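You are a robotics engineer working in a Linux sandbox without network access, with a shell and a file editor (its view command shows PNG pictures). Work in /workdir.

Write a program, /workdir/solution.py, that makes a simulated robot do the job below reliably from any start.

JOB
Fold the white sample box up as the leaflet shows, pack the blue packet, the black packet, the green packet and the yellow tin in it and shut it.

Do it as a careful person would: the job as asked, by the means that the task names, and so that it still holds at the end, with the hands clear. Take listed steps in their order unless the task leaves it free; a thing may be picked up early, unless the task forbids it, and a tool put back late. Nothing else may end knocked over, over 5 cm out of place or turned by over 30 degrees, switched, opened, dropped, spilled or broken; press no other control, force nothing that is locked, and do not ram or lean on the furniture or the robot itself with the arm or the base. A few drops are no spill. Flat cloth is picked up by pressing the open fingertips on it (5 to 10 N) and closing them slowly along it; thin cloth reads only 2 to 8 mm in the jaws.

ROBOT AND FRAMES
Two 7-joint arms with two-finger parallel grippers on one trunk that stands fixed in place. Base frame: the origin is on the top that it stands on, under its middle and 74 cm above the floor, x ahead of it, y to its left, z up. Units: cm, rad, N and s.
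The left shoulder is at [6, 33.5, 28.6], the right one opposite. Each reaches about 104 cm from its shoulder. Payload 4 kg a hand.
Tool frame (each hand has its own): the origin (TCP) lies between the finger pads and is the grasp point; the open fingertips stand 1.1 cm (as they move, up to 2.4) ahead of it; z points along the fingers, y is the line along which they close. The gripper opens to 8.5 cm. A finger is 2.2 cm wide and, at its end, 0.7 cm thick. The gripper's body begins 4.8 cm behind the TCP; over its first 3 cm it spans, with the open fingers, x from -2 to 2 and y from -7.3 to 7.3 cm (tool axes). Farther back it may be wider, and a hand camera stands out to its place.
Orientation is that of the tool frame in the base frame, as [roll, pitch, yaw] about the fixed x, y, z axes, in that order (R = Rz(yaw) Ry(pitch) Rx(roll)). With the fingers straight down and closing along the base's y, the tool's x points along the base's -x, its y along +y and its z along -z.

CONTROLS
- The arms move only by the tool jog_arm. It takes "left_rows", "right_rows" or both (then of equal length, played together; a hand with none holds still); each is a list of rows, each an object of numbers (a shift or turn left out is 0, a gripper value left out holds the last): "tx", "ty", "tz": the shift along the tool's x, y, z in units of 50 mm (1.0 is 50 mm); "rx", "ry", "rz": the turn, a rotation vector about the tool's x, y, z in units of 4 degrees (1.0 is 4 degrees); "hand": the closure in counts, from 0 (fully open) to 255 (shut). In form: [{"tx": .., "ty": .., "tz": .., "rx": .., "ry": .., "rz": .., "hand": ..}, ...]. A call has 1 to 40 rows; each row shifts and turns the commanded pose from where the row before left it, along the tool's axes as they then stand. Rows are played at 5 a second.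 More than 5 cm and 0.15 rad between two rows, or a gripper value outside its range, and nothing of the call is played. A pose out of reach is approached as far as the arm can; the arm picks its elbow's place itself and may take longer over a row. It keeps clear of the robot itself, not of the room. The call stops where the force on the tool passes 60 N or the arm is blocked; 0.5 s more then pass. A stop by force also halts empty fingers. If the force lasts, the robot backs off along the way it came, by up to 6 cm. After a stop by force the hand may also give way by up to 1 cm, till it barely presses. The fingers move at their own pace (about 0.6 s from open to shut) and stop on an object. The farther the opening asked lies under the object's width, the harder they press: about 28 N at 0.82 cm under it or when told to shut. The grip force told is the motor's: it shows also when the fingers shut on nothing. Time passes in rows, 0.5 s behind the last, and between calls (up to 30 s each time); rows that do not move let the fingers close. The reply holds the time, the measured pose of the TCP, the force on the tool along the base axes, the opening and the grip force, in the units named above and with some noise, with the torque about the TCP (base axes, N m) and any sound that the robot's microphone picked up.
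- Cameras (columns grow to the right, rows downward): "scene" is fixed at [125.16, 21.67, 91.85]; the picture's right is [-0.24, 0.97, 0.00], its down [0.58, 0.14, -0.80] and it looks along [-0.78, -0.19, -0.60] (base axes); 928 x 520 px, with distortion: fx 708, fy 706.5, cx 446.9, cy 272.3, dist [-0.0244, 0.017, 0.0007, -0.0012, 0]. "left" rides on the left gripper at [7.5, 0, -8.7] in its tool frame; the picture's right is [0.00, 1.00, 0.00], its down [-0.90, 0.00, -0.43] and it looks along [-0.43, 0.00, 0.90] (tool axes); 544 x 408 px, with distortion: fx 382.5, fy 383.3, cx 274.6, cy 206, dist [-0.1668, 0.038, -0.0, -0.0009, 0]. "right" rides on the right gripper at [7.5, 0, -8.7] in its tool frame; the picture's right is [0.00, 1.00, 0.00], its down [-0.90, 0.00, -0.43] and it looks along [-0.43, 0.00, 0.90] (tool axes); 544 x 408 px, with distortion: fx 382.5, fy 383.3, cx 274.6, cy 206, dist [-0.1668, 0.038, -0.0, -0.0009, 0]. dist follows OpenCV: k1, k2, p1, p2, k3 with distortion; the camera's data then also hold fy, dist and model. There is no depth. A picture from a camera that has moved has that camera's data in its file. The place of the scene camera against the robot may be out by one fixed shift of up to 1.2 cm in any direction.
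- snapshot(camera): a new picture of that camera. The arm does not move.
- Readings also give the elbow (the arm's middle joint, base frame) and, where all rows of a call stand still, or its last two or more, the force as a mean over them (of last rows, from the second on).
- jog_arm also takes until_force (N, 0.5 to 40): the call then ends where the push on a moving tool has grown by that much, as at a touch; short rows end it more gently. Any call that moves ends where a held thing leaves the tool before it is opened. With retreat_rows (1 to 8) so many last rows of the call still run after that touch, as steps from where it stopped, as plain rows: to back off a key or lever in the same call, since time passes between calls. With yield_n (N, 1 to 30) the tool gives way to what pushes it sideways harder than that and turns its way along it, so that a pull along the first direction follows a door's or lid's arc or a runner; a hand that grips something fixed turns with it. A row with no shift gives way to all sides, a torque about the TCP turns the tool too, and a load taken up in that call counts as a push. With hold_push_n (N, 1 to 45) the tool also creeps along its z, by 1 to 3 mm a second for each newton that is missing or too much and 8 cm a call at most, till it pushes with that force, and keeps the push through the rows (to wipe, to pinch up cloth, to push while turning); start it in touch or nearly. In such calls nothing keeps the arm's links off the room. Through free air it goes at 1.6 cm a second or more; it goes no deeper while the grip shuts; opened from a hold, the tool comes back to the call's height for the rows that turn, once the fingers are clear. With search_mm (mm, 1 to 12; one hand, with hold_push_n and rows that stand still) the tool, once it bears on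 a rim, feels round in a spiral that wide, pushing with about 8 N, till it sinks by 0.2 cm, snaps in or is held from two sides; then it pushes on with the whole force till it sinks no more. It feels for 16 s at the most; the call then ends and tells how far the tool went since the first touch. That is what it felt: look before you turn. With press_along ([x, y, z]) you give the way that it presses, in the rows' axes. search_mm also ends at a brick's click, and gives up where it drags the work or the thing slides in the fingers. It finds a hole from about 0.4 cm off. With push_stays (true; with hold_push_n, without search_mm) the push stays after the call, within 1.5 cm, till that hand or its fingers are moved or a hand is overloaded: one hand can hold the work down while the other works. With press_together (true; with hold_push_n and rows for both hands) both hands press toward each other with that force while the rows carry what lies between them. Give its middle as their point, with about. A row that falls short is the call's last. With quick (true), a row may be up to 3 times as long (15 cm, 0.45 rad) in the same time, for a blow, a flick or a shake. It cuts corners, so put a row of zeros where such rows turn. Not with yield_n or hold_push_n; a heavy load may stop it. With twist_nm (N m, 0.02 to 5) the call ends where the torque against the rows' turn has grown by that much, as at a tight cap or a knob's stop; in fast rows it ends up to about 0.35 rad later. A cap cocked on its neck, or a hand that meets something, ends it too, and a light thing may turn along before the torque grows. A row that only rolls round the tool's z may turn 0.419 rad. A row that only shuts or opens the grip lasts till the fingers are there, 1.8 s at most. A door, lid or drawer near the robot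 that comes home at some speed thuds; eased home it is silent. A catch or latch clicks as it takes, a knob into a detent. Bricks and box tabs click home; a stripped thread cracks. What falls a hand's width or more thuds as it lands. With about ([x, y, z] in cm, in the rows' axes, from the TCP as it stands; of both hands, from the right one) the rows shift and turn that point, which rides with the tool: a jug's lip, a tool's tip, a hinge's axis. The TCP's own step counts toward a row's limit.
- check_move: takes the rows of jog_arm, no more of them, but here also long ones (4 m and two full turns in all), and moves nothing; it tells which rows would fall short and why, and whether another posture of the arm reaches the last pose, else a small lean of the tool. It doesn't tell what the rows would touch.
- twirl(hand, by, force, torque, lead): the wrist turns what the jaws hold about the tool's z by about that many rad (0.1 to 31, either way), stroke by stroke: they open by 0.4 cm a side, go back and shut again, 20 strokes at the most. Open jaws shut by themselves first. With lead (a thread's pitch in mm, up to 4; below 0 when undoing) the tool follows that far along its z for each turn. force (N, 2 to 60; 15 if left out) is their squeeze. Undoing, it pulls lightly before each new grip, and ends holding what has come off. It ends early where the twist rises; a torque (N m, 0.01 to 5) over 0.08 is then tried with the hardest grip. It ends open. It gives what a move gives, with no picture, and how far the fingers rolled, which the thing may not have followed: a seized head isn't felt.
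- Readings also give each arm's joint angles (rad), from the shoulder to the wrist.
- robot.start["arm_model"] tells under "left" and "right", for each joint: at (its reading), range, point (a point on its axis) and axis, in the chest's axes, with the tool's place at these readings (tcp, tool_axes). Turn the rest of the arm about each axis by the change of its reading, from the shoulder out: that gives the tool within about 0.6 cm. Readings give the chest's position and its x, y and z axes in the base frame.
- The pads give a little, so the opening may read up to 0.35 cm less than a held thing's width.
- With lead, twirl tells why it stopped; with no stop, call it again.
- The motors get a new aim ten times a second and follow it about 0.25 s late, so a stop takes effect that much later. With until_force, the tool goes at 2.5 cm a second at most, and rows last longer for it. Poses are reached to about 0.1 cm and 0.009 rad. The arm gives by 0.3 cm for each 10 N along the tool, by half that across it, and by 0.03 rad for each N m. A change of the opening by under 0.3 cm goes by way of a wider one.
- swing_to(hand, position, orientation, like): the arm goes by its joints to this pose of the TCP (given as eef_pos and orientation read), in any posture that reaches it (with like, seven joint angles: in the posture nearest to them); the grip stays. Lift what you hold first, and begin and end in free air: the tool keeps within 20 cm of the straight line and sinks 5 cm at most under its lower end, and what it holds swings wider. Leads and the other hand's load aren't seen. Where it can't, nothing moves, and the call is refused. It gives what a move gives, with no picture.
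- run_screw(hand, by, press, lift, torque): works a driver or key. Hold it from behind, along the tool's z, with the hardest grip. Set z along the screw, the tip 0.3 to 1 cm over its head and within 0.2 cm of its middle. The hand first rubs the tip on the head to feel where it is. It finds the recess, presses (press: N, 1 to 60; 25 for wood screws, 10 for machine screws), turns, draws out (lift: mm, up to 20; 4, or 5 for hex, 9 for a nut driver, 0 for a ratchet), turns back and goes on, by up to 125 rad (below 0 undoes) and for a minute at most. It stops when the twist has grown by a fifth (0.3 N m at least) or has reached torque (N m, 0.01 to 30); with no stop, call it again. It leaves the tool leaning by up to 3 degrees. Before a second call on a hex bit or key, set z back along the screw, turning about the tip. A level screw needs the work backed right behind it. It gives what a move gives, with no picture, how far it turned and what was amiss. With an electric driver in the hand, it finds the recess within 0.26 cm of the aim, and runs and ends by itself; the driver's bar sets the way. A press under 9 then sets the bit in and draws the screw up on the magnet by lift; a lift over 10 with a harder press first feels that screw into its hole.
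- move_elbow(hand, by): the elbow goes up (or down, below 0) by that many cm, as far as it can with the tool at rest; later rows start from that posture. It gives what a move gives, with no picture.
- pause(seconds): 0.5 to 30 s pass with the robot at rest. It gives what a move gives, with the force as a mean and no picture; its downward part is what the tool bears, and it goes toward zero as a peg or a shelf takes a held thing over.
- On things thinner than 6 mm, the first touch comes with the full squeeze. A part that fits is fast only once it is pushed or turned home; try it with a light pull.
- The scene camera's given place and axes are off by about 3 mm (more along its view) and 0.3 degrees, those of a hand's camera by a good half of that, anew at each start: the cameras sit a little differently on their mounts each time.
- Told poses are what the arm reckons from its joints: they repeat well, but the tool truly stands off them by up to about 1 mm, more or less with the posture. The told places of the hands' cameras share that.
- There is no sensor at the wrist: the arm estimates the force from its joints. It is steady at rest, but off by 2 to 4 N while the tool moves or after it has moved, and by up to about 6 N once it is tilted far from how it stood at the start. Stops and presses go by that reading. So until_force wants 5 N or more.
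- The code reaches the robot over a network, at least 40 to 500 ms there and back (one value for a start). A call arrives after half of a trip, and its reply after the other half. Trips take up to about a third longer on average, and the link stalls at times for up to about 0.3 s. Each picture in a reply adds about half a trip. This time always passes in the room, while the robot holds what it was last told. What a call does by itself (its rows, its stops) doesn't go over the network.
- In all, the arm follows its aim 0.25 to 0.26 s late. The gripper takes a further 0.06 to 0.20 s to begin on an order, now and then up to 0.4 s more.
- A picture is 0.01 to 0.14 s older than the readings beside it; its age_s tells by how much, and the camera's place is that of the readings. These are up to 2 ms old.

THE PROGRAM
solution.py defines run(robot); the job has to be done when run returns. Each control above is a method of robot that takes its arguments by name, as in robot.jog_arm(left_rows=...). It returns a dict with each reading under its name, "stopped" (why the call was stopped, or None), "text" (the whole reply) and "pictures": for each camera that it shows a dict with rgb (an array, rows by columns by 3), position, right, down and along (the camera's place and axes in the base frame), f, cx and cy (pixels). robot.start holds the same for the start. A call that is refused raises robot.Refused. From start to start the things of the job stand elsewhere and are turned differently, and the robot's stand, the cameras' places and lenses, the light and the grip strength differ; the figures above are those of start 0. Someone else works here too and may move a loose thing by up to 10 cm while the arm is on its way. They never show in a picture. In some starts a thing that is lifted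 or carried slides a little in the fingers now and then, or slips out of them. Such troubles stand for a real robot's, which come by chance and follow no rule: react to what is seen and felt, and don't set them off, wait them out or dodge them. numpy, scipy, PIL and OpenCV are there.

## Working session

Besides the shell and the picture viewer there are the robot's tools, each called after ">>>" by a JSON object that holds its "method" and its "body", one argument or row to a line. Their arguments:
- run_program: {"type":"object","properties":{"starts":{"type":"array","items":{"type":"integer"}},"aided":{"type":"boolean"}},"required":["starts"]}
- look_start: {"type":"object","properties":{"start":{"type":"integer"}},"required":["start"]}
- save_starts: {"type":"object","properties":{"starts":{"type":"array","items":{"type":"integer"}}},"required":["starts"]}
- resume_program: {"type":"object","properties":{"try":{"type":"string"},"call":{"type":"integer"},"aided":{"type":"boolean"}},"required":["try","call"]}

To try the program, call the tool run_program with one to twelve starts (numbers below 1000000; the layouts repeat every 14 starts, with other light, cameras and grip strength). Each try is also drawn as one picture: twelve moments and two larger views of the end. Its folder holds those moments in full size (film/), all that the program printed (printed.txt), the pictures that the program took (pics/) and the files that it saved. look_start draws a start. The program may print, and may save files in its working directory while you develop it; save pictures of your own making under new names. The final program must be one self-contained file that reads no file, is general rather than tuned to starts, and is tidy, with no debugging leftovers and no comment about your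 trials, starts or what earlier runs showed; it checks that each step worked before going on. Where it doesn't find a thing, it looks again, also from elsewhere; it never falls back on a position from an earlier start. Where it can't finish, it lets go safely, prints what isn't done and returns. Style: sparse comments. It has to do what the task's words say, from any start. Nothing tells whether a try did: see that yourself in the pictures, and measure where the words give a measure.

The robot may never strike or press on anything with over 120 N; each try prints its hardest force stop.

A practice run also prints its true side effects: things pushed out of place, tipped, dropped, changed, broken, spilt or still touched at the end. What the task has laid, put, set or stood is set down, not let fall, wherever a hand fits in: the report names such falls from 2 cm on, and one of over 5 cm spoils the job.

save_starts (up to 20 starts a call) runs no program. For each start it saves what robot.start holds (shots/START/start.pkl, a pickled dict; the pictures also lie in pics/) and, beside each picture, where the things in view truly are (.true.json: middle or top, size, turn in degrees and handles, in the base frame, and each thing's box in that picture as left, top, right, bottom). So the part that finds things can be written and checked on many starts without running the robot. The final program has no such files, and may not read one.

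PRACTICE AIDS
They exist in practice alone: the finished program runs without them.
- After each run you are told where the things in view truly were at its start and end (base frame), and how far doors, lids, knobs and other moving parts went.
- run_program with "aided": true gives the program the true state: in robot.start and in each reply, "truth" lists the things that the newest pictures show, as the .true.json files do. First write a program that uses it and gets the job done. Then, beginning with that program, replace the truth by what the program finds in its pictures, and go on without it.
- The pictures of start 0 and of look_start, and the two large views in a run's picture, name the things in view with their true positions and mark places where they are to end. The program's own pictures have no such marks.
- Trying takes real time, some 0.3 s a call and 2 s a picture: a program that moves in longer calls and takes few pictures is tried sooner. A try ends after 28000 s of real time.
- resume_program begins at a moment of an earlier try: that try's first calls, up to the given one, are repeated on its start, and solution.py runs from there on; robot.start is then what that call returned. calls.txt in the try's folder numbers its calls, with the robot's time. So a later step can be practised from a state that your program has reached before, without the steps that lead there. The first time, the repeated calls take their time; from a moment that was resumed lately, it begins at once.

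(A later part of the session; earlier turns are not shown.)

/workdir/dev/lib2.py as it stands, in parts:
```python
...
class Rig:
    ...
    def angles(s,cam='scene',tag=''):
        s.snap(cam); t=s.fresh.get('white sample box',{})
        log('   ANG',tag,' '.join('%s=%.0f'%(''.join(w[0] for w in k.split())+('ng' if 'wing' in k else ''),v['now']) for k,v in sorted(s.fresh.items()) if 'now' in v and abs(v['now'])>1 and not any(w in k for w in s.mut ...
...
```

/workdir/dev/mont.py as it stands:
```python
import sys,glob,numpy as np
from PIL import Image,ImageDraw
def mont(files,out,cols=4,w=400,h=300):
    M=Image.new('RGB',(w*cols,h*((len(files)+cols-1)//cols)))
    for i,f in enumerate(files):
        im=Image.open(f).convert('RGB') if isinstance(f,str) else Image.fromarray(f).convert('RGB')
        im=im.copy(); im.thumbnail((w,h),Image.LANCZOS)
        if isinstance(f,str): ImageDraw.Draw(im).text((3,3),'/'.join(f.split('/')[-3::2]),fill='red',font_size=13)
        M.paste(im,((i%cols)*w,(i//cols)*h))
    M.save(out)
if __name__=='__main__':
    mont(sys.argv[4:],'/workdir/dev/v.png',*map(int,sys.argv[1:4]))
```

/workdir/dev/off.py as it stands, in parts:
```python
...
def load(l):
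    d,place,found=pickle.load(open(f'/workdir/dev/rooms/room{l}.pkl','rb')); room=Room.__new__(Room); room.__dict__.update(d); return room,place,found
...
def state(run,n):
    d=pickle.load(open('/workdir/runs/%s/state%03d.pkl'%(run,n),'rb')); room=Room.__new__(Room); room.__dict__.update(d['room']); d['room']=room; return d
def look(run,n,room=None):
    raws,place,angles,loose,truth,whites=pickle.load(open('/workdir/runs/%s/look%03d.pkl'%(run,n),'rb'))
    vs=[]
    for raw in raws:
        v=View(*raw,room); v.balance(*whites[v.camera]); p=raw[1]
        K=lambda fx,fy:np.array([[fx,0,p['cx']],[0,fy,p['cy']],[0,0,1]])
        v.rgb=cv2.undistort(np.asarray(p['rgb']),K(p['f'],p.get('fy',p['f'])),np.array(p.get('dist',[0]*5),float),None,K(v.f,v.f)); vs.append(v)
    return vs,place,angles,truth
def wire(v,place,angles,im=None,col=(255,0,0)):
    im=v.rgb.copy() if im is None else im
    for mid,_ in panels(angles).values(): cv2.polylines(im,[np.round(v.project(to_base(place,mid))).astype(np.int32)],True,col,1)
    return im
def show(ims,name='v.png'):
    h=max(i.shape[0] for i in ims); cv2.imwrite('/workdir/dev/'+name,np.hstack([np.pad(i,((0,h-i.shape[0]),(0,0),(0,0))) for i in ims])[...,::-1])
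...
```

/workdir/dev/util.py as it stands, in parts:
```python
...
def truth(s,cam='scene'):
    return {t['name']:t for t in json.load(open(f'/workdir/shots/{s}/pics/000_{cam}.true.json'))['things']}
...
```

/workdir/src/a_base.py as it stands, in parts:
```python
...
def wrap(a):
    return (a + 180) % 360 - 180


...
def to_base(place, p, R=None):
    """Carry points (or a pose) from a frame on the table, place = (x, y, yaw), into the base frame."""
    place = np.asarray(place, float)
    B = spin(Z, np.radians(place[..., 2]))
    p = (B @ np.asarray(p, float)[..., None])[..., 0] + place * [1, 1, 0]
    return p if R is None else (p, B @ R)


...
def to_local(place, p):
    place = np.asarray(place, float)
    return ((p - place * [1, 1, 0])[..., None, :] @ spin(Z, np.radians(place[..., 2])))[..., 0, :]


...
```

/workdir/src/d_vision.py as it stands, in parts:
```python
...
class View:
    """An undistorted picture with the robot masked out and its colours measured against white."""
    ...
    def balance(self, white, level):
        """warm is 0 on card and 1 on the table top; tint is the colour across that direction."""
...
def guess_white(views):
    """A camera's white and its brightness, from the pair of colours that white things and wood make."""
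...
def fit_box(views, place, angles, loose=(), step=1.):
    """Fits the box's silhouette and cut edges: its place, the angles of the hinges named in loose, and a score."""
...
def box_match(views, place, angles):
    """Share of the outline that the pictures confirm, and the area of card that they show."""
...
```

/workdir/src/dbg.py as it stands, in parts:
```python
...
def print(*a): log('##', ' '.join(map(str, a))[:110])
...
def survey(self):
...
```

```bash
cd /workdir/src; cat g_job.py
```

```text
# ---------------------------------------------------------------- the job

SURVEY = ((30, 22, -150), (42, 14, -90), (27, 15, -10), (56, 36, 0), (36, 46, 80), (46, 10, 30))
MOST_SETBACKS = 5
HOLDING = 28
RESTS = ((40, 40), (32, 22), (30, 56), (55, 45), (14, 63))
Load = namedtuple('Load', 'name grasp gap source level')


class Act:
    """Plays a step's stretches at the box's place."""

    def __init__(self, rig, choice, place, angles):
        self.rig, self.worker, self.other, self.angles = rig, choice.hand, choice.helper, angles
        self.place, self.held_at = place, place

    def work(self, poses, step=1.):
        self.rig.go(self.worker, placed(self.place, poses), step)

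    def help(self, poses, step=1.):
        self.rig.go(OTHER[self.worker], placed(self.held_at, poses), step)

    def hold(self):
        self.rig.press(OTHER[self.worker], placed(self.held_at, self.other['press'])[1], HOLDING)

    def settle_on(self, pose, out):
        """Corrects the box's place by where the pressing fingers really meet its edge."""
        for _ in range(4):
            miss = (to_local(self.place, self.rig.pose(self.worker)[0]) - pose[0]) @ out
            if abs(miss) < .08:
                break
            self.place = self.place + to_base((0, 0, self.place[2]), miss * out)
            need(displaced(self.place, self.held_at) < 1.6, 'the blank gives way')
            self.work([pose], .4)

    def bears(self, pose, direction):
        """Share of the intended push that meets resistance."""
        direction = to_base((0, 0, self.place[2]), direction)
        intended = self.rig.give(self.worker) @ placed(self.place, [pose])[0][3]
        return self.rig.lag(self.worker) @ direction / (intended @ direction)


class Job:
    def __init__(self, robot):
        self.rig, self.groups = Rig(robot), all_steps()
        self.place, self.angles, self.things, self.packed = None, {}, {}, {}
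        self.whites, self.views, self.surveyed = {}, [], False
        self.planner = self.rechecked = self.last = self.load = None

    @property
    def box(self):
        return self.place, self.angles

    @property
    def height(self):
        return max(box_points(self.angles)[:, 2].max() + 4, 9)

    # ---- looking

    def shoot(self, camera):
        view = View(camera, self.rig.picture(camera), {h: self.rig.body(h) for h in HANDS}, self.rig.room)
        if camera in self.whites:
            view.balance(*self.whites[camera])
        return view

    def tour(self, height):
        views = []
        for k in range(len(SURVEY)):
            goals = {}
            for hand, (x, y, azimuth) in zip(HANDS, (SURVEY[k], SURVEY[k - 2])):
                camera_side = np.r_[polar(azimuth * SIDE[hand]), 0]
                goals[hand] = np.array([x, y * SIDE[hand], height]), facing(-Z, camera_side), OPEN
            self.rig.travel(goals, height)
            views += [self.shoot(camera) for camera in HANDS + ('scene',) * (k in (1, 4))]
        return views

    def survey(self):
        views = []
        for height in (40, 36, 44):
            views += self.tour(height)
            for camera in HANDS + ('scene',):
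                self.whites[camera] = guess_white([v for v in views if v.camera == camera])
            for view in views:
                view.balance(*self.whites[view.camera])
            self.place = find_box(views, {})
            roomy = Room(views, self.place, {}).roomy
            found = {name: find_thing(views, name, self.box, roomy) for name in THINGS}
            self.things = {name: place for name, (place, quality) in found.items() if quality > .3}
            seen = box_match(views, *self.box)[0] > .75
            if seen and len(self.things) == len(THINGS):
                break
        need(seen, 'the flat box was not found')
        need(len(self.things) == len(THINGS), 'not found: ' + ', '.join(set(THINGS) - set(self.things)))
        self.rig.room = Room(views, self.place, self.things)
        self.planner = Planner(self.rig.room)
        self.look_at_box((0, 6), count=2)
        self.map_room(views + self.views)
        self.surveyed = True

    def map_room(self, views):
        """Looks straight down past the nearest tall things, to learn how much of the space before them is free."""
        wanted = (norm(GROUND[..., :2] - self.place[:2]) < 36) & (from_columns(GROUND) > 5) & (GROUND[..., 0] > 2)
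        for left in range(3, -1, -1):
            room = self.rig.room = self.planner.room = Room(views, self.place, self.things)
            tall = GROUND[wanted & room.solid[..., 11]]
            if not left or not len(tall):
                break
            spot = tall[(norm(tall[:, :2] - self.place[:2]) - tall[:, 0] / 2).argmin()]
            wanted &= norm(GROUND - spot) > 12
            try:
                views.append(self.look(spot, spot + 10 * np.array([X, Y, -X, -Y]), height=52, tilts=(21, 14)))
            except Trouble as trouble:
                print('Setback:', trouble)

    def bring(self, goals, poses=(), sight=None, height=0):
        """Moves hands to their goals; an idle one waits clear of the coming poses and of a line of sight."""
        if len(goals) == 1:
            (hand, goal), = goals.items()
            idle = OTHER[hand]
            busy = np.array([balls(hand, *pose[:2], OPEN)[0] for pose in (goal, *poses)])

            def clearance(pose):
                own = balls(idle, *pose[:2], OPEN)[0]
                seen = 99 if sight is None else (norm(own[:, None] - sight) - RADII[:, None]).min() - 3
                return min(apart(own, busy).min(), seen, 8) - norm(pose[0] - now[0]) / 100
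            now = self.rig.pose(idle)
            rests = [(np.array([x, y * SIDE[idle], 38.]), facing(-Z, np.array([x - 6, (y - 33.5) * SIDE[idle], 0])))
                     for x, y in RESTS]
            rest = max(rests + [now] * int(now[0][2] > 28), key=clearance)
            goals = goals if rest is now else {**goals, idle: rest}
        self.rig.travel(goals, max(height, self.height))

    def look(self, focus, around, earlier=(), height=40, tilts=(18, 4, -10), toward=None):
        """A picture from above, from another side than the earlier ones."""
        def liking(hand, pose):
            p, R = self.rig.pose(hand)
            alike = max((view.axes[0] @ pose[1][:, 1] for view in earlier), default=0)
            effort = norm(pose[0] - p) / 40 + abs(posture(hand, *pose[:2])[6] - self.rig.joints(hand)[6]) / 2
            return (toward(pose[1][:, 0]) if toward else 0) - effort - 2.5 * max(alike, -.3)
        hand, pose = self.planner.viewpoint(focus, height, tilts, liking)
        self.bring({hand: pose}, sight=np.concatenate([around + (pose[0] - around) * u for u in (.1, .35, .6, .85)]))
        return self.shoot(hand)

    def look_at_box(self, focus=(0, 0), loose=(), shapes=(), count=1, **manner):
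        """Measures the box's place and the hinges named in loose, and tells its shape from the other ones given."""
        def fit(place):
            fits = [fit_box(views, place, angles) for angles in (self.angles, *shapes)]
            best = max(fits, key=lambda fit: fit[2] + 4 * (fit is fits[0]))
            place, angles, _ = fit_box(views, *best[:2], loose, .4) if loose else best
            return box_match(views, place, angles)[0], place, angles

        views = []
        for _ in range(count + 2):
            views.append(self.look(to_base(self.place, (*focus, 0)), to_base(self.place, box_points(self.angles, 8)),
                                   views, toward=lambda side: abs(side[:2] @ polar(self.place[2])), **manner))
            if len(views) < count:
                continue
            best = fit(self.place)
            if best[0] < .85:
                near = norm(GROUND[..., :2] - self.place[:2]) < 16
                moved = fit(find_box(views, best[2], near, self.place[2] + np.arange(-60, 61, 5)))
                best = moved if moved[0] > best[0] + .05 else best
            if best[0] >= .85:
                break
        need(best[0] > .75, 'the box does not look as it should')
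        self.place, self.angles, self.views = *best[1:], views
        for name, at in self.things.items():
            if in_view(views, name, at) and fit_thing(views, name, at, self.box)[1] < .3:
                self.find(name)

    def find(self, name):
        """Looks for a thing near its last place, then all over the table."""
        last, views = self.things[name] * [1, 1, 0], []
        ring = last + 10 * np.array([X, Y, -X, -Y])
        for attempt in range(4):
            views += [self.look(last, ring, views)] if attempt < 2 else self.tour(40)
            place, quality = find_thing(views, name, self.box, self.rig.room.roomy & (
                norm(GROUND - last) < (22 if attempt < 2 else 200)))
            if quality > (.5 if attempt == 0 else .3):
                self.things[name] = place
                return
        raise Trouble(f'the {name} is not to be found')

    def box_stayed(self, hand):
        """A hovering hand's picture can only raise a doubt, which a look from above then settles."""
        near, before = [self.shoot(hand)], self.place
        share = box_match(near, *self.box)[0]
        other = fit_box(near, *self.box, step=1.5)[0]
        if share > .6 and (displaced(before, other) < 1.4 or box_match(near, other, self.angles)[0] < share + .08):
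            return True
        if self.rechecked is not None and displaced(before, self.rechecked) < .7:
            return True
        self.look_at_box((0, 6))
        self.rechecked = before
        return False

    # ---- moving things

    def others(self, name):
        packed = {other: np.r_[to_base(self.place, at * [1, 1, 0])[:2], at[2] + self.place[2]]
                  for other, at in self.packed.items()}
        return {other: at for other, at in {**self.things, **packed}.items() if other != name}

    def obstacles(self, name):
        box = to_base(self.place, box_points(self.angles, 1))
        walls = [box[box[:, 2] * u > .9] * [1, 1, u] for u in (1, .8, .6, .4, .2)]
        tops = [edge_points(np.array_split(solid(other, at), 2)[1], .7)
                for other, at in self.others(name).items()]
        return cKDTree(np.concatenate(walls + tops))

    def carry(self, name, hand, grasp, target, level=0.):
        """Picks a thing up and sets it down at target. False if it was not where it had been seen."""
        rig, source = self.rig, self.things[name]

        def at(place, z, gap=None):
            return placed(place, [(grasp.p + z * Z, grasp.R, gap)])[0]
        self.bring({hand: at(source, 7, grasp.opening)}, [at(source, 0), at((source + target) / 2, 7), at(target, 0)])
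        seen, quality = fit_thing([self.shoot(hand)], name, source, self.box)
        seen[2] = source[2] + wrap(2 * (seen[2] - source[2])) / 2
        if quality < .3 or norm(seen[:2] - source[:2]) > 1.5 or abs(seen[2] - source[2]) > 15:
            self.find(name)
            return False
        self.planner.doubts[name, hand, grasp.R.tobytes()] += 1
        on_card = CARD * on_grid([to_base(self.place, mid) for mid, _ in panels(self.angles).values()])
        lying = from_grid(on_card, seen[None])[0]
        rig.go(hand, [at(seen, 7)], 2)
        rig.lower(hand, at(seen, lying))
        held = rig.grip(hand, grasp.width - 1)
        need(held > grasp.width - .7, f'the {name} is not between the fingers')
        rig.carrying, self.things[name] = hand, seen
        self.load = Load(name, grasp, held, seen, lying)
        self.set_down(target, level)
        self.planner.doubts[name, hand, grasp.R.tobytes()] -= 1
        return True

    def still_held(self):
        hand = self.rig.carrying
        if self.rig.gap(hand) > self.load.gap - .4 and self.rig.reading[hand + '_gripper_force'] > 8:
            return True
        self.things[self.load.name] = np.r_[self.rig.pose(hand)[0][:2], self.load.source[2]]
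        self.rig.carrying = None
        return False

    def set_down(self, place, level):
        rig, hand, (name, grasp, *_) = self.rig, self.rig.carrying, self.load
        pose = placed(place, [(grasp.p + level * Z, grasp.R, None)])[0]
        rig.travel({hand: raised(pose, 7)}, 10)
        need(self.still_held(), f'the {name} slipped out')
        for _ in range(2):
            if rig.pose(hand)[0][2] > pose[0][2] + .8:
                rig.play({hand: [pose]}, .5, until_force=8)
        need(self.still_held(), f'the {name} slipped out')
        need(rig.pose(hand)[0][2] < pose[0][2] + 1.2, f'the {name} does not go down')
        rig.grip(hand, grasp.width + .8)
        rig.carrying, self.things[name] = None, place
        rig.rise(hand, self.height + 1)

    def spots(self, name, zones):
        """Free places for a thing on the table, and their merits. zones: points to keep off, most urgent first."""
        room, radius = self.rig.room, norm(footprint(name)).max()
        points = GROUND[::2, ::2].reshape(-1, 3)
        points = points[(from_grid(room.inland, points) > 3.5) & (room.free(points) > radius + 2)
                        & (from_columns(points) > radius + 3)]
        spare = np.min([from_thing(*other, points) - radius for other in self.others(name).items()], 0).clip(max=5)
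        away = np.array([cKDTree(zone[:, :2]).query(points[:, :2])[0] - radius for zone in zones])
        line = np.linspace(self.things[name] * [1, 1, 0], points, 12)[2:-2] + 14 * Z
        barred = np.minimum(room.free(line), from_columns(line)).min(0) < 4
        merits = (4 * np.cumprod(away > 1.5, 0).mean(0) + 3 * (away.min(0) > 1.5) + np.clip(away.min(0), 0, 9) / 4
                  + spare / 3 + np.minimum(from_grid(room.inland, points), 7) / 3
                  + np.minimum(room.free(points), 10) / 4 - np.maximum(12 - points[:, 0], 0) / 3
                  - norm(points[:, :2] - self.things[name][:2]) / 40 - 2 * barred)
        good = (spare > 1) & (away[:2].min(0) > 1.2)
        yaws = np.arange(0, 360, 30)
        return (points[good, None] + yaws[:, None] * Z).reshape(-1, 3), merits[good].repeat(len(yaws))

    def park(self, name, zones):
        zones = [to_base(self.place, box_points(self.angles, 2))] + zones
        move = self.planner.transfer(name, self.things[name], *self.spots(name, zones), self.obstacles(name), 9)
        need(move, f'the {name} cannot be put aside')
        self.carry(name, *move)

    def slots(self, name):
        """Places for a thing in the box, and their merits."""
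        local = np.array([(*SLOTS[name], yaw) for yaw in (90, 270)] + list(itertools.product(
            np.arange(-6, 6.1, .5), np.arange(-5, 5.1, .5), range(0, 360, 90))))
        outline = edge_points(np.array_split(solid(name, np.zeros(3)), 2)[0], 1)
        inside = (abs(spread(outline, local)[..., :2] - (0, .3)) < (7.8, 6.7)).all((1, 2))
        places = np.c_[to_base(self.place, local * [1, 1, 0])[:, :2], local[:, 2] + self.place[2]]
        spare = np.min([from_thing(*other, spread(outline, places)).min(1) for other in self.others(name).items()], 0)
        merits = (4 * np.minimum(spare, .5) - 1.5 * norm(local[:, :2] - SLOTS[name])
                  - 3 * (local[:, 2] % 180 == 0) * ('tin' not in name))
        return places[inside & (spare > .1)], merits[inside & (spare > .1)]

    def pack(self, name):
        slots, merits = self.slots(name)
        obstacles = self.obstacles(name)
        need(len(slots), f'there is no room for the {name}')
        move = self.planner.transfer(name, self.things[name], slots, merits, obstacles, 2.6)
        if not move:
            return self.hand_over(name, slots[np.argsort(-merits)[:8]], obstacles)
        if not self.carry(name, *move, CARD):
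            return False
        self.look_at_box()
        place = self.things[name] = fit_thing(self.views, name, self.things[name], self.box, .2, [0])[0]
        need((abs(to_local(self.place, solid(name, place))[:, :2]) < (8.8, 8)).all(), f'the {name} is not in the box')
        self.packed[name] = np.r_[to_local(self.place, place * [1, 1, 0])[:2], self.things.pop(name)[2] - self.place[2]]
        return True

    def hand_over(self, name, slots, obstacles):
        """Sets a thing down where a hand that reaches into the box can take it."""
        box = to_base(self.place, box_points(self.angles, 2))
        spots, merits = self.spots(name, [box])
        onward = np.full(len(spots), -np.inf)
        for grasp, hand in itertools.product([g for g in grasps(name) if g.drawback < .6], HANDS):
            if self.planner.can_hold(hand, grasp, grasp.width + .8, slots, obstacles).max() > 0:
                onward = np.maximum(onward, self.planner.can_hold(hand, grasp, grasp.opening, spots, obstacles))
        move = self.planner.transfer(name, self.things[name], spots, merits + 2 * onward, obstacles, 9)
        need(move, f'no hand can bring the {name} to the box')
        self.carry(name, *move)

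    def in_the_way(self, points, places):
        hits = touching(self.things, points, places)
        return [name for name, hit in zip(self.things, hits.any(0)) if hit]

    def relocate(self):
        """Slides the box some way toward a better place, or first puts aside what lies in its path."""
        path, held, options = self.planner.relocation(self.groups, *self.box, self.things)
        points = box_points(self.angles, 2)
        blocked = touching(self.things, points, path).any(1)
        free = np.argmax(blocked[1:]) if blocked[1:].any() else len(path) - 1
        runs = np.minimum(np.cumprod(held, 0).sum(0) - 1, min(free, 10) if is_flat(self.angles) else free)
        if free < min(3, len(path) - 1):
            name = self.in_the_way(points, path[free + 1][None])[0]
            return self.park(name, list(spread(points, path[free + 1:])))
        best = np.argmax([run - 2 * way.drawback - 9 * (run < 1) - self.planner.doubts[hand, way.foot]
                          for run, (way, hand) in zip(runs, options)])
        (way, hand), path = options[best], path[:runs[best] + 1]
        self.slide(hand, way, path)

    def slide(self, hand, way, path):
        rig = self.rig
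        self.bring({hand: placed(self.place, [way.hover])[0]}, [placed(at, way['take'])[0] for at in path[::2]])
        if not self.box_stayed(hand):
            return
        rig.go(hand, placed(self.place, [way.hover]), 2)
        rig.lower(hand, placed(self.place, way['take'])[0])
        rig.go(hand, placed(self.place, way['hold'] * 3), .5)
        path = np.r_[[self.place], ndimage.uniform_filter1d(path, 3, 0)[1:-1], path[-1:]]
        try:
            rig.go(hand, [placed(at, way['hold'])[0] for at in path], 1, .06)
        finally:
            p, R = rig.pose(hand)
            self.place = min(path, key=lambda at: norm(to_base(at, way['hold'][0][0]) - p)
                             + 10 * norm(turn_between(to_base(at, p, way['hold'][0][1])[1], R)))
        rig.go(hand, placed(self.place, way['take'] * 3 + [way.hover]), 2)
        self.look_at_box((0, 6))

    # ---- folding

    def fold(self, choice):
        step, ways = choice.step, {OTHER[choice.hand]: choice.helper, choice.hand: choice.work}
        ways = {hand: way for hand, way in ways.items() if way}
        zone = np.concatenate([step.sweep(self.angles)] + [way.low() for way in ways.values()])
        for name in self.in_the_way(zone, self.place[None]):
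            return self.park(name, [to_base(self.place, zone)])
        self.bring({hand: placed(self.place, [way.hover])[0] for hand, way in ways.items()},
                   placed(self.place, choice.work.keys))
        if not self.box_stayed(choice.hand):
            return False
        self.planner.doubts[choice] += 1
        self.last = step
        for hand, way in ways.items():
            self.rig.go(hand, placed(self.place, [way.hover]), 2)
            self.rig.lower(hand, placed(self.place, way.poses[:1])[0])
        step.perform(Act(self.rig, choice, *self.box), choice.work)
        self.rig.disentangle(self.height, list(reversed(ways)))
        before, self.angles = self.angles, {**self.angles, **step.goal}
        self.look_at_box(step.focus, [step.name], [{**before, **shape} for shape in [{}] + step.halfway], **step.manner)
        need(all(self.angles.get(name, 0) >= min(step.least, angle - 5) for name, angle in step.goal.items() if step.least),
             f'the fold stands at only {self.angles[step.name]} degrees')
        self.angles = {**before, **step.goal}
        return True

    def let_go(self):
        """A load goes back to where it lay."""
        rig = self.rig
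        rig.wait(.5)
        if rig.carrying and self.still_held():
            self.set_down(self.load.source, self.load.level)
        for hand in HANDS:
            rig.aim[hand] = rig.pose(hand)
            if rig.pose(hand)[0][2] < 25:
                rig.play({hand: [(*rig.aim[hand], min(rig.gap(hand) + 1.2, OPEN))] * 3})
        rig.disentangle(self.height + 3)

    def advance(self):
        steps = self.groups[0]
        choice = self.planner.choose(steps, *self.box)
        if not choice:
            return self.relocate()
        if self.pack(choice.step.name) if isinstance(choice.step, Pack) else self.fold(choice):
            steps.remove(choice.step)
            self.groups = [group for group in self.groups if group]
            return True

    def take_stock(self):
        """After a setback: how far has the last fold come?"""
        step = self.last
        if not step or step not in self.groups[0]:
            return self.look_at_box((0, 4), count=2)
        flat = {name: 0 for name in step.goal}
        self.look_at_box(step.focus, [step.name], [{**self.angles, **shape} for shape in (flat, step.goal, *step.halfway)], 2)

    def withdraw(self):
        self.let_go()
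        self.rig.travel({hand: ready(hand) for hand in HANDS}, self.height)

    def run(self):
        setbacks, idle, upset = 0, 0, False
        while self.groups:
            need(idle < 20, 'the work makes no headway')
            try:
                if upset:
                    self.withdraw()
                if not self.surveyed:
                    self.survey()
                elif upset:
                    self.take_stock()
                setbacks, idle, upset = (0, 0, False) if self.advance() else (setbacks, idle + 1, False)
            except Trouble as trouble:
                print('Setback:', trouble)
                setbacks, upset = setbacks + 1, True
                need(setbacks < MOST_SETBACKS, trouble)


def run(robot):
    job = Job(robot)
    try:
        job.run()
        print('The box is folded, packed and shut.')
    except Trouble as trouble:
        print(f'Stopped, as {trouble}. Not done:', ', '.join(str(step.name) for group in job.groups for step in group))
    try:
        job.withdraw()
    except Trouble as trouble:
        print('The hands could not draw back all the way:', trouble)
```

```bash
cd /workdir/dev; ls; cat ed.py off.py t18.py t22.py brief.sh
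```

```text
a.txt
b.txt
brief.sh
build.sh
d_vision_051.py
data.py
e.py
e1.py
e2.py
e3.py
e4.py
e5.py
e6.py
e7.py
e8.py
e_steps_044.py
ed.py
last.sh
lib0.py
lib1.py
lib2.py
maps.py
mont.py
o1.txt
o2.txt
off.py
ov.py
rect.py
rooms
sol036.py
steps.py
steps_v1.py
t.py
t10.py
t11.py
t12.py
t13.py
t14.py
t15.py
t16.py
t17.py
t18.py
t19.py
t2.py
t20.py
t21.py
t22.py
t3.py
t4.py
t5.py
t9.py
tmap.py
tmap2.py
util.py
v.png
v0.png
v1.png
v10.png
v11.png
v2.png
v4.png
v6.png
w.png
def sub(f,a,b,n=1):
    p='/workdir/src/'+f; s=open(p).read()
    assert s.count(a)>=1,(f,a)
    assert n==0 or s.count(a)==n,(f,a,s.count(a))
    open(p,'w').write(s.replace(a,b))
def cut(f,a,b,new):
    p='/workdir/src/'+f; s=open(p).read(); i=s.index(a); j=s.index(b,i) if b else len(s)
    open(p,'w').write(s[:i]+new+s[j:])
for f in 'a_base b_rig c_model d_vision e_steps f_plan'.split(): exec(open(f'/workdir/src/{f}.py').read())
import pickle,time,sys
from mont import mont
np.set_printoptions(precision=2,suppress=True,linewidth=170)
def load(l):
    d,place,found=pickle.load(open(f'/workdir/dev/rooms/room{l}.pkl','rb')); room=Room.__new__(Room); room.__dict__.update(d); return room,place,found
def draw(room,boxes=(),things={},label='',k=4,dots=()):
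    H=(room.solid*(room.LEVELS+2)).max(-1)
    im=np.where(room.top[...,None],[200,170,140],[60,120,40]).astype(np.uint8)
    im[H>0]=cv2.applyColorMap((H*8).astype(np.uint8),cv2.COLORMAP_JET)[...,::-1][H>0]; im[from_columns(GROUND)<0]=0
    im=cv2.resize(im,None,fx=k,fy=k,interpolation=0)
    px=lambda p:np.round((p[...,:2]-GRID_ORIGIN+.5)[...,::-1]*k).astype(np.int32)
    for n,p in things.items(): cv2.fillConvexPoly(im,cv2.convexHull(px(solid(n,p))),{'bl':(0,0,0) if 'ack ' in n else (0,0,255),'gr':(0,200,0),'ye':(255,255,0)}[n[:2]])
    cols=[(255,255,255),(255,0,255),(255,0,0),(0,255,255),(255,128,0),(0,0,128),(128,0,0),(0,80,0)]
    for i,(place,ang) in enumerate(boxes):
        for mid,_ in panels(ang).values(): cv2.polylines(im,[px(to_base(place,mid))],True,cols[i%8],1)
    for d in dots: cv2.circle(im,tuple(int(c) for c in px(np.array(d))),3,(255,0,0),-1)
    im=np.ascontiguousarray(im[::-1,::-1][20*k:,20*k:-20*k]); cv2.putText(im,str(label),(5,25),0,.9,(255,255,0),2); return im
def state(run,n):
    d=pickle.load(open('/workdir/runs/%s/state%03d.pkl'%(run,n),'rb')); room=Room.__new__(Room); room.__dict__.update(d['room']); d['room']=room; return d
def look(run,n,room=None):
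    raws,place,angles,loose,truth,whites=pickle.load(open('/workdir/runs/%s/look%03d.pkl'%(run,n),'rb'))
    vs=[]
    for raw in raws:
        v=View(*raw,room); v.balance(*whites[v.camera]); p=raw[1]
        K=lambda fx,fy:np.array([[fx,0,p['cx']],[0,fy,p['cy']],[0,0,1]])
        v.rgb=cv2.undistort(np.asarray(p['rgb']),K(p['f'],p.get('fy',p['f'])),np.array(p.get('dist',[0]*5),float),None,K(v.f,v.f)); vs.append(v)
    return vs,place,angles,truth
def wire(v,place,angles,im=None,col=(255,0,0)):
    im=v.rgb.copy() if im is None else im
    for mid,_ in panels(angles).values(): cv2.polylines(im,[np.round(v.project(to_base(place,mid))).astype(np.int32)],True,col,1)
    return im
def show(ims,name='v.png'):
    h=max(i.shape[0] for i in ims); cv2.imwrite('/workdir/dev/'+name,np.hstack([np.pad(i,((0,h-i.shape[0]),(0,0),(0,0))) for i in ims])[...,::-1])
import json
def picview(run,name,whites,room=None,gap=OPEN):
    p=json.load(open('/workdir/runs/%s/pics/%s.json'%(run,name))); p['rgb']=cv2.imread('/workdir/runs/%s/pics/%s.png'%(run,name))[...,::-1].copy(); h=name.split('_')[1]
    r,dn,al=(np.array(p[k]) for k in('right','down','along')); x=-.903*dn-.43*al; z=-.43*dn+.903*al; R=np.stack([x,r,z],1); t=np.array(p['position'])-R@(7.5,0,-8.7)
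    v=View(h,p,{h:balls(h,t,R,gap)[0]},room); v.balance(*whites[h]); K=lambda fx,fy:np.array([[fx,0,p['cx']],[0,fy,p['cy']],[0,0,1]])
    v.rgb=cv2.undistort(p['rgb'],K(p['f'],p['fy']),np.array(p['dist'],float),None,K(v.f,v.f)); return v
exec(open('off.py').read()); exec(open('../src/g_job.py').read())
from scipy.spatial.transform import Rotation
def fake(room, poses, gaps=None):
    g=Rig.__new__(Rig); g.room=room; g.carrying=None; g.barred={h:np.zeros((0,7)) for h in HANDS}; g.reading={}
    for h,(p,R) in poses.items():
        g.reading.update({h+'_eef_pos':p,h+'_orientation':Rotation.from_matrix(R).as_euler('xyz'),h+'_finger_gap':(gaps or {}).get(h,OPEN),h+'_joint angles':JOINT_SIGNS[h]*posture(h,p,R)})
    return g
def job_from(run,n):
    d=state(run,n); j=Job.__new__(Job); j.groups=[g for g in ([s for s in g if s.name in d['todo']] for g in all_steps()) if g]
    j.place,j.angles,j.things,j.packed=(d[k] for k in('place','angles','things','packed')); j.planner=Planner(d['room']); j.rig=fake(d['room'],{h:ready(h) for h in HANDS}); return j
if __name__=='__main__':
    j=job_from('049_start12',355); name='blue packet'
    hand,g,t=j.planner.transfer(name,j.things[name],*j.slots(name),j.obstacles(name),2.6)
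    a=placed(j.things[name],[(g.p,g.R,None)])[0]; b=raised(placed(t,[(g.p,g.R,None)])[0],7)
    rig=fake(j.rig.room,{'left':ready('left'),'right':a[:2]},{'right':3.5}); rig.carrying='right'
    for att in (0,2,3,4):
        plan=rig.plan({'right':b},10,att)
        for ways in plan:
            if 'right' in ways:
                P=np.array([w[0] for w in ways['right']]);R=np.array([w[1] for w in ways['right']]); c,f=rig.leeway('right',P,R,3.5); q=posture('right',P,R)
                print(att,len(P),f.min())
                if att==0:
                    for i in range(len(P)): print(i+1,P[i],R[i][:,2],R[i][:,0],q[i],'%.1f'%f[i])
exec(open('off.py').read())
import glob
for r in sorted(glob.glob('/workdir/runs/04[349]_*/survey.pkl')+glob.glob('/workdir/runs/051_*/survey.pkl')):
    raws,pl,th,wh=pickle.load(open(r,'rb')); vs=[View(*x) for x in raws]
    print(r.split('/')[3],end=' ')
    for c in ('left','right','scene'):
        w,l=guess_white([v for v in vs if v.camera==c]); print(c[0],w-wh[c][0],'%d/%d'%(l,wh[c][1]),'%.2f'%np.mean([v.burnt.any(-1).mean() for v in vs if v.camera==c]),end=' ')
    print()
# brief.sh [run number]: anomalies with the step they came in
cd /workdir/runs; date; n=${1:-$(ls -d */ | tail -1 | cut -c1-3)}
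for d in ${n}_*/; do echo "== $d"; python3 - $d <<'PY'
import sys,re
L=open(sys.argv[1]+'log.txt').read().split('\n'); step=''; shown=None; n={}
for l in L:
    if l.startswith('['):
        step=l; k=l.split()[3]; n[k]=n.get(k,0)+1; continue
    odd = l.startswith(('##','END','Trace','  File','    ')) and not l.startswith('      ') and 'click, click' not in l or l.startswith(('   hover','   found','   press')) or re.match(r'^[A-Za-z]+Error',l)
    m=re.search(r'bears ([-\d.]+)',l); odd = odd or m and float(m[1])<.55
    m=re.search(r'err \[ *([-\d.]+) +([-\d.]+) *\] ([-\d.]+) m([\d.]+)',l); odd = odd or m and (max(abs(float(m[1])),abs(float(m[2])))>.55 or abs(float(m[3]))>2 or float(m[4])<.88)
    if odd:
        if shown is not step and not l.startswith(('END','## The box is')): print(step[:130]); shown=step
        print(l[:150])
print(n, step[:18])
PY
done
```

```bash
cd /workdir; for s in 112 117 11; do echo == $s; grep -v "^   found\|hover False" runs/051_start$s/log.txt | tail -45; done
```

```text
== 112
## Setback: the fold stands at only -2 degrees
   look at [ 29.7  -7.8 115.4] err [0.   0.11] 0.4 m0.92 n2 e+-=107 | lbe=-12 lfe=86 ls=84 rbe=86 rfe=91 rs=86
[207 603s 849r] FOLD e+- left 1 14
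   look at [ 29.7  -7.7 115.1] err [0.03 0.03] 0.1 m0.97 n1 e+-=107 | lbe=-12 lfe=86 ls=84 rbe=86 rfe=92 rs=86
[223 639s 919r] PARK yellow tin right db0.0 [48.  7.  0.] -> [12. 14.  0.] err [0.1 0. ]
[232 684s 981r] SLIDE left [-9.  0.  5.] 0.0 to [ 37.7   4.3 115.1] 7
[243 735s 1014r] FOLD e-+ right 0 0
   look at [ 37.7   4.4 115.3] err [-0.02 -0.08] 0.3 m0.97 n1 e-+=80 | lbe=85 lfe=86 ls=86 rbe=86 rfe=92 rs=86
[259 771s 1047r] FOLD inner left 0 0
   settle 0.00 bears 0.82
   look at [ 37.7   4.2 115.3] err [-0.15  0.05] 0.3 m0.98 n1 inner=24 | iw=16 wt=3
[275 811s 1088r] SLIDE left [-9.  0.  5.] 0.0 to [ 41.7   8.2 125.3] 3
[285 843s 1111r] FOLD front left 1 4
     >> 308 jog_arm heard: click, click
   look at [ 41.3   8.7 126.1] err [ 0.12 -0.2 ] 0.1 m0.99 n1 front=90 | fw=90 iw=99 wt=80
[312 923s 1194r] FOLD w- left 0 1
   settle 0.00 bears 0.84
   look at [ 41.2   8.8 125.7] err [-0.02 -0.12] -0.3 m0.99 n1 w-=96 | fw=90 iw=99 llwng=96 wt=80
[331 976s 1243r] FOLD w+ right 0 9
   settle 0.00 bears 0.76
   look at [ 41.4   8.7 126.3] err [-0.01 -0.26] 0.3 m0.99 n1 w+=103 | fw=90 iw=99 llwng=96 rlwng=95 wt=80
[351 1025s 1288r] FOLD flap left 0 8
   settle 0.10 bears 0.93
   look at [ 42.2   9.4 126.2] err [ 0.11 -1.08] 0.2 m0.90 n1 flap=26 | fw=90 iw=99 llwng=96 lf=63 rlwng=95 wt=80
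## Setback: the fold stands at only 26 degrees
   look at [ 42.1   9.2 126.1] err [ 0.03 -0.84] 0.1 m0.91 n2 flap=27 | fw=90 iw=99 llwng=96 lf=63 rlwng=95 wt=80
[377 1088s 1335r] FOLD flap left 0 13
[386 1119s 1356r] FOLD flap left 0 13
   look at [ 42.6   9.8 126.3] err [ 0.18 -1.59] 0.3 m0.89 n1 flap=26 | fw=90 iw=99 llwng=96 lf=70 rlwng=95 wt=80
## Setback: the fold stands at only 26 degrees
   look at [ 41.7   8.9 126.1] err [-0.03 -0.34] 0.1 m0.95 n2 flap=61 | fw=90 iw=99 llwng=96 lf=70 rlwng=95 wt=80
[409 1177s 1397r] FOLD flap left 0 14
   look at [ 42.    8.8 125.7] err [-0.18 -0.56] -0.3 m0.97 n1 flap=62 | fw=90 iw=99 llwng=96 lf=72 rlwng=95 wt=80
[427 1234s 1433r] PACK blue packet right db0.0 [28. 16. 76.] -> [ 46.   8. 396.] err [-0.1   0.05]
     >> 434 jog_arm stopped in row 14 (right hand): the force on the tool changed by as much as was asked
[438 1258s 1449r] PACK black packet right db1.0 [40. 24.  1.] -> [ 36.  10. 216.] err [0.1  0.15]
[449 1290s 1476r] PACK green packet right db0.0 [18. 22.  0.] -> [ 42.  14. 217.] err [-0.2  0.1]
[462 1324s 1516r] PACK yellow tin right db0.0 [12. 14.  0.] -> [ 39.   4. 397.] err [0.  0.1]
[474 1351s 1552r] SLIDE left [-9.  0.  5.] 0.0 to [ 45.    9.  166.8] 5
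[484 1384s 1582r] FOLD back right 0 0
   look at [ 45.2   9.1 166.5] err [-0.09 -0.24] -0.5 m0.98 n1 back=19 | bw=24 fw=90 iw=99 llwng=96 lf=58 rlwng=95 wt=78
[500 1422s 1639r] FOLD lid right 0 0
   look at [ 44.9   8.9 168.4] err [0.2  0.13] 1.4 m0.91 n3 lid=90 | bw=87 fw=90 iw=103 llwng=96 l=86 lf=92 rlwng=95 wt=76
## The box is folded, packed and shut.
END 1751r bw=87 fw=90 iw=103 lbe=89 lfe=90 llwng=96 ls=89 l=86 lf=92 rbe=89 rfe=90 rlwng=95 rs=89 wt=76
== 117
[111 340s 501r] FOLD s- right 0 8
   settle 0.12 bears 0.91
   look at [ 43.  -31.7  72.7] err [0.03 0.1 ] 0.7 m0.94 n1 s-=86 | lbe=-13 lfe=-13 ls=85 rbe=-12 rfe=-12 rs=85
[132 400s 567r] FOLD e-- right 1 0
   look at [ 42.7 -31.5  73. ] err [0.12 0.4 ] 1.0 m0.93 n1 e--=97 | lbe=-13 lfe=86 ls=86 rbe=-12 rfe=-12 rs=85
[155 466s 624r] FOLD e+- right 1 10
   look at [ 42.8 -31.6  72.6] err [0.11 0.23] 0.7 m0.95 n1 e+-=97 | lbe=-13 lfe=86 ls=86 rbe=-12 rfe=88 rs=84
[175 518s 685r] SLIDE right [-9.  0.  5.] 0.0 to [ 48.8 -23.6 102.6] 5
[184 553s 738r] PARK yellow tin right db0.5 [ 24. -43.   0.] -> [ 12. -12.  90.] err [-0.05  0.15]
[194 593s 796r] PARK blue packet right db0.5 [ 29. -50.  33.] -> [12. -4.  0.] err [-0.1  0.1]
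[203 632s 860r] SLIDE right [-9.  0.  5.] 0.0 to [ 49.1 -23.8 143. ] 5
[212 670s 915r] PARK black packet right db1.0 [ 36. -56.  28.] -> [ 12. -22.  60.] err [0.05 0.  ]
[221 706s 968r] SLIDE right [-9.  0.  5.] 0.0 to [  42.9  -35.8 -136.8] 9
[230 746s 995r] FOLD e++ right 0 0
   look at [  43.   -35.7 -137. ] err [-0.06 -0.12] 0.0 m0.97 n1 e++=102 | lbe=-12 lfe=86 ls=86 rbe=86 rfe=88 rs=86
[245 790s 1031r] FOLD e-+ right 1 0
   look at [  43.1  -35.9 -136.8] err [-0.04  0.06] 0.2 m0.99 n1 e-+=105 | lbe=86 lfe=86 ls=86 rbe=86 rfe=88 rs=86
[263 841s 1072r] FOLD inner left 0 0
   settle 0.00 bears 0.78
   look at [  43.2  -36.  -136.6] err [-0.01  0.12] 0.4 m0.98 n1 inner=18 | iw=13 wt=6
[279 886s 1118r] SLIDE right [-9.  0.  5.] 0.0 to [ 47.2 -32.  173.4] 6
[289 918s 1148r] SLIDE right [-9.  0.  5.] 0.0 to [ 41.1 -33.7  93.1] 10
[298 949s 1170r] FOLD front right 1 2
     >> 320 jog_arm stopped in row 10 (right hand): the force on the tool passed its limit at 65 N (the readings are from after the stop)
## Setback: the right hand stopped: stopped in row 10 (right hand): the force on the tool passed its limit at 65 
   look at [ 36.1 -35.4  85.4] err [-0.02 -0.02] 0.4 m0.98 n2 front=51 | fw=50 iw=47 l=1 wt=52
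[332 1054s 1275r] FOLD front right 1 2
[332 1054s 1275r] PARK black packet left db0.5 [ 12. -22.  60.] -> [ 44. -16.  30.] err [ 0.9 -0.3]
[336 1071s 1288r] FOLD front right 1 2
[336 1071s 1289r] PARK black packet left db0.5 [ 11. -22.  39.] -> [ 44. -16.  30.] err [ 0.  -0.2]
## Setback: the black packet slipped out
   look at [ 35.2 -34.4  85. ] err [0.01 0.  ] 0.0 m0.96 n2 front=51 | bw=2 fw=50 iw=47 l=1 rlwng=1 wt=52
[350 1110s 1316r] FOLD front right 1 2
     >> 372 jog_arm stopped in row 12 (right hand): the force on the tool passed its limit at 65 N (the readings are from after the stop)
## Setback: the right hand stopped: stopped in row 12 (right hand): the force on the tool passed its limit at 65 
   look at [ 37.2 -34.1  83.8] err [0.09 0.19] -0.2 m0.95 n2 front=51 | bw=3 fw=52 iw=48 l=1 rlwng=1 wt=53
[384 1210s 1398r] FOLD front right 1 2
     >> 402 jog_arm stopped in row 10 (right hand): the force on the tool passed its limit at 68 N (the readings are from after the stop)
## Setback: the right hand stopped: stopped in row 10 (right hand): the force on the tool passed its limit at 68 
   look at [ 38.6 -34.   84.7] err [0.12 0.31] 0.7 m0.96 n2 front=52 | bw=3 fw=52 iw=48 l=1 rlwng=1 wt=53
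[416 1305s 1475r] FOLD front right 1 2
     >> 432 jog_arm stopped in row 8 (right hand): the force on the tool passed its limit at 61 N (the readings are from after the stop)
## Setback: the right hand stopped: stopped in row 8 (right hand): the force on the tool passed its limit at 61 N
## Stopped, as the right hand stopped: stopped in row 8 (right hand): the force on the tool passed its limit at 6
END 1560r bw=3 fw=52 iw=48 lbe=85 lfe=86 ls=86 l=1 rbe=84 rfe=88 rlwng=1 rs=86 wt=53
== 11
[96 305s 442r] FOLD e-- left 0 7
   look at [  27.3   -8.1 -172.1] err [0.39 0.2 ] -0.1 m0.97 n1 e--=101 | lbe=84 lfe=86 ls=86 rbe=-12 rfe=-12 rs=86
[115 356s 490r] FOLD e+- left 0 7
   look at [  27.4   -8.  -172.1] err [0.32 0.14] -0.1 m0.96 n1 e+-=103 | lbe=84 lfe=86 ls=86 rbe=-12 rfe=89 rs=82
[132 400s 566r] SLIDE left [9. 0. 5.] 0.0 to [ 27.4 -30.    7.9] 20
[142 449s 607r] FOLD e++ left 0 5
   look at [ 26.7 -30.2   8.2] err [-0.37  0.08] 0.2 m0.99 n1 e++=86 | iw=1 lbe=84 lfe=85 ls=86 rbe=85 rfe=88 rs=86
[159 494s 655r] SLIDE right [9. 0. 5.] 0.0 to [ 30.7 -32.2  18.2] 3
[168 524s 679r] FOLD inner right 0 6
   settle 0.00 bears 0.83
   look at [ 30.5 -32.3  18. ] err [-0.33  0.21] 0.0 m0.99 n1 inner=24 | iw=16 wt=4
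[182 562s 717r] FOLD front right 0 4
     >> 205 jog_arm heard: click, click
   look at [ 30.6 -32.1  18. ] err [-0.17  0.41] 0.0 m0.98 n1 front=89 | fw=90 iw=98 wt=81
[209 646s 815r] FOLD w+ right 0 2
   settle 0.00 bears 1.02
   look at [ 30.6 -32.4  18.2] err [0.03 0.06] 0.2 m0.99 n1 w+=107 | fw=90 iw=98 rlwng=96 wt=81
[227 699s 860r] FOLD flap right 0 19
   settle 0.00 bears 0.69
   look at [ 30.5 -32.9  18.4] err [-0.42 -0.15] 0.4 m0.98 n1 flap=63 | fw=90 iw=98 lf=62 rlwng=96 wt=81
[247 755s 913r] SLIDE right [9. 0. 5.] 0.0 to [ 28.5 -32.9  -1.6] 3
[257 784s 931r] FOLD w- left 0 0
   settle 0.14 bears 0.70
   look at [ 28.1 -33.   -1.6] err [-0.43 -0.19] 0.4 m0.98 n1 w-=97 | fw=90 iw=98 llwng=95 lf=62 rlwng=96 wt=81
[278 844s 978r] PACK blue packet left db0.5 [ 28.  16. 104.] -> [ 25. -35. 628.] err [-0.1   0.05]
[292 884s 1006r] PACK black packet left db0.5 [ 28.  28. 145.] -> [ 31. -30. 628.] err [-0.05  0.15]
[305 918s 1034r] PARK green packet right db6.5 [  1.  25. 186.] -> [ 12.  12. 180.] err [-0.35  0.35]
## Setback: the green packet is not between the fingers
[318 955s 1057r] PARK green packet left db6.5 [  1.  25. 186.] -> [ 12.  12. 210.] err [0.35 0.15]
## Setback: the green packet is not between the fingers
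[334 999s 1089r] PARK green packet left db6.5 [  1.  25. 186.] -> [ 12.  12. 210.] err [-0.75 -0.05]
## Setback: the green packet is not between the fingers
[350 1053s 1126r] PARK green packet right db6.5 [  1.  25. 186.] -> [ 12.  12. 180.] err [-5.35 -4.15]
## Setback: the green packet is not to be found
[410 1199s 1251r] PARK green packet right db6.5 [  1.  25. 186.] -> [ 12.  12. 180.] err [-5.35 -4.15]
     >> 411 jog_arm right hand out of reach, approached as far as the arm can: row 18 (row 18: the arm would meet the other arm; short by 0.6 cm and 0.017 rad)
     >> 412 jog_arm right hand out of reach, approached as far as the arm can: row 2 (row 2: the arm would meet the other arm; short by 0.4 cm and 0.017 rad)
     >> 415 jog_arm right hand out of reach, approached as far as the arm can: row 2 (row 2: the arm would meet the other arm; short by 2.4 cm and 0.052 rad)
     >> 416 jog_arm right hand out of reach, approached as far as the arm can: row 2 (row 2: the arm would meet the other arm; short by 2.4 cm and 0.052 rad)
     >> 417 jog_arm right hand out of reach, approached as far as the arm can: row 1 (row 1: the arm would meet the other arm; short by 2.7 cm and 0.0 rad)
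     swing 423 right [ 2.3   0.22 -2.21  1.72  0.17  1.55 -0.34]
[449 1292s 1322r] PARK green packet right db6.5 [ 19. -62.  82.] -> [ 28. -54.  60.] err [ 12.1 -91. ]
## Setback: the green packet is not to be found
## Stopped, as the green packet is not to be found. Not done: green packet, yellow tin, back, lid
END 1416r fw=90 iw=98 lbe=83 lfe=90 llwng=95 ls=89 lf=62 rbe=85 rfe=90 rlwng=96 rs=89 wt=81
```

```bash
cd /workdir/dev; cat > t23.py <<'E'
exec(open('off.py').read())
run='051_start112'
raws,pl,th,wh=pickle.load(open('/workdir/runs/%s/survey.pkl'%run,'rb')); vs=[View(*x) for x in raws]
W={c:guess_white([v for v in vs if v.camera==c]) for c in ('left','right','scene')}
print(W,wh)
room=state(run,351)['room']
import glob
ims=[]
for f in sorted(glob.glob('/workdir/runs/%s/look*.pkl'%run)):
    n=int(f[-7:-4]); vs,place,angles,truth=look(run,n,room)
    for v in vs: v.balance(*W[v.camera])
    loose=pickle.load(open(f,'rb'))[3]
    t=truth['inside']; tp=np.r_[(np.array(t['top']) - to_base((0, 0, t['yaw']), (0, .17, 0)))[:2], t['yaw']]
    p,a,s=fit_box(vs,tp+[.3,.3,1],{**angles,**({'flap':63} if 'flap' in loose else {})},loose)
    print(n,[v.camera[0] for v in vs],'old',to_local(tp,place*[1,1,0])[:2],'new',to_local(tp,p*[1,1,0])[:2],'%.1f'%wrap(p[2]-tp[2]),'m%.2f'%box_match(vs,p,a)[0],[(k,angles.get(k),a[k]) for k in loose],'burnt %.2f'%vs[0].burnt.any(-1).mean())
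    if n in (148,371): ims+= [wire(vs[0],p,a),np.uint8(np.dstack([(vs[0].card+1)*127]*3))]
show(ims)
E
time python3 t23.py
```

```text
{'left': (array([ 0.01, -0.08]), np.float32(239.84543)), 'right': (array([ 0.02, -0.08]), np.float32(239.53291)), 'scene': (array([ 0.07, -0.11]), np.float32(229.76715))} {'left': (array([ 0.01, -0.07]), np.float32(254.87277)), 'right': (array([ 0.02, -0.08]), np.float32(240.06084)), 'scene': (array([ 0.07, -0.11]), np.float32(238.99803))}
26 ['l', 'l'] old [ 0.07 -0.04] new [ 0.13 -0.02] 0.2 m0.97 [] burnt 0.48
51 ['l', 'r'] old [ 0.08 -0.08] new [ 0.07 -0.14] 0.2 m0.93 [(('side', -1), 84, 84)] burnt 0.71
71 ['l'] old [0.01 0.06] new [-0.14  0.11] -0.5 m0.96 [] burnt 0.47
94 ['l', 'r'] old [-0.12 -0.04] new [-0.21  0.1 ] -0.1 m0.92 [(('side', 1), 84, 82)] burnt 0.64
112 ['l'] old [0.14 0.01] new [0.24 0.17] 0.2 m0.91 [(('ear', -1, -1), 103, 103)] burnt 0.59
129 ['l'] old [ 0.05 -0.12] new [0.19 0.1 ] 0.2 m0.92 [(('ear', 1, 1), 80, 84)] burnt 0.64
148 ['l'] old [0.15 0.13] new [0.15 0.1 ] -0.1 m0.91 [(('ear', 1, -1), -2, -2)] burnt 0.68
154 ['l', 'r'] old [0.01 0.07] new [0.01 0.11] 0.4 m0.95 [(('ear', 1, -1), 100, 99)] burnt 0.61
174 ['l'] old [ 0.07 -0.08] new [0.11 0.16] 0.2 m0.97 [(('ear', 1, -1), -2, 100)] burnt 0.60
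180 ['l', 'r'] old [ 0.01 -0.02] new [-0.   0.1] 0.3 m0.94 [(('ear', 1, -1), 104, 102)] burnt 0.61
199 ['l'] old [0.09 0.17] new [0.04 0.19] -0.1 m0.95 [(('ear', 1, -1), -2, -2)] burnt 0.65
207 ['r', 'l'] old [0.   0.11] new [-0.    0.11] 0.3 m0.94 [(('ear', 1, -1), 107, 107)] burnt 0.00
223 ['r'] old [0.03 0.03] new [ 0.06 -0.03] 0.2 m0.97 [(('ear', 1, -1), 107, 107)] burnt 0.00
243 ['l', 'r'] old [0.02 0.05] new [-0.05  0.03] 0.4 m0.95 [] burnt 0.55
259 ['r'] old [-0.02 -0.08] new [ 0.   -0.09] 0.2 m0.97 [(('ear', -1, 1), 80, 81)] burnt 0.00
275 ['r'] old [-0.15  0.05] new [-0.02 -0.01] 0.6 m0.98 [('inner', 24, 24)] burnt 0.24
285 ['l'] old [0.02 0.1 ] new [-0.02  0.15] -0.5 m0.97 [] burnt 0.66
312 ['r'] old [ 0.12 -0.2 ] new [ 0.1  -0.11] -0.1 m0.99 [('front', 90, 89)] burnt 0.15
331 ['r'] old [-0.02 -0.12] new [ 0.   -0.27] 0.1 m0.99 [(('wing', -1), 96, 105)] burnt 0.00
351 ['r'] old [-0.01 -0.26] new [-0.03 -0.18] 0.2 m0.99 [(('wing', 1), 103, 103)] burnt 0.10
371 ['l'] old [ 0.11 -1.08] new [ 0.13 -0.52] -0.1 m0.91 [('flap', 26, 49)] burnt 0.61
377 ['l', 'r'] old [ 0.03 -0.84] new [ 0.04 -0.46] 0.3 m0.92 [('flap', 27, 49)] burnt 0.67
386 ['r'] old [ 0.05 -0.28] new [ 0.1  -0.23] 0.2 m0.97 [] burnt 0.00
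403 ['l'] old [ 0.18 -1.59] new [ 0.14 -0.56] 0.6 m0.90 [('flap', 26, 60)] burnt 0.59
409 ['l', 'r'] old [-0.03 -0.34] new [ 0.02 -0.35] 0.2 m0.94 [('flap', 61, 61)] burnt 0.49
427 ['r'] old [-0.18 -0.56] new [-0.21 -0.48] -0.3 m0.97 [('flap', 62, 62)] burnt 0.00
438 ['l'] old [ 0.09 -0.08] new [ 0.15 -0.17] -0.3 m0.95 [] burnt 0.56
449 ['l'] old [ 0.06 -0.23] new [ 0.05 -0.29] -0.1 m0.96 [] burnt 0.55
462 ['r'] old [-0.17 -0.29] new [-0.22 -0.3 ] 0.2 m0.98 [] burnt 0.00
474 ['r'] old [-0.22 -0.29] new [-0.16 -0.24] 0.2 m0.99 [] burnt 0.00
484 ['l'] old [ 0.17 -0.22] new [ 0.16 -0.35] 0.1 m0.97 [] burnt 0.50
500 ['r'] old [-0.09 -0.24] new [-0.   -0.23] -0.3 m0.99 [('back', 19, 19)] burnt 0.00
535 ['r', 'l', 'l'] old [0.2  0.13] new [0.11 0.15] -0.9 m0.91 [('lid', 90, 91)] burnt 0.06
real	0m24.384s
user	0m24.292s
sys	0m0.471s
```

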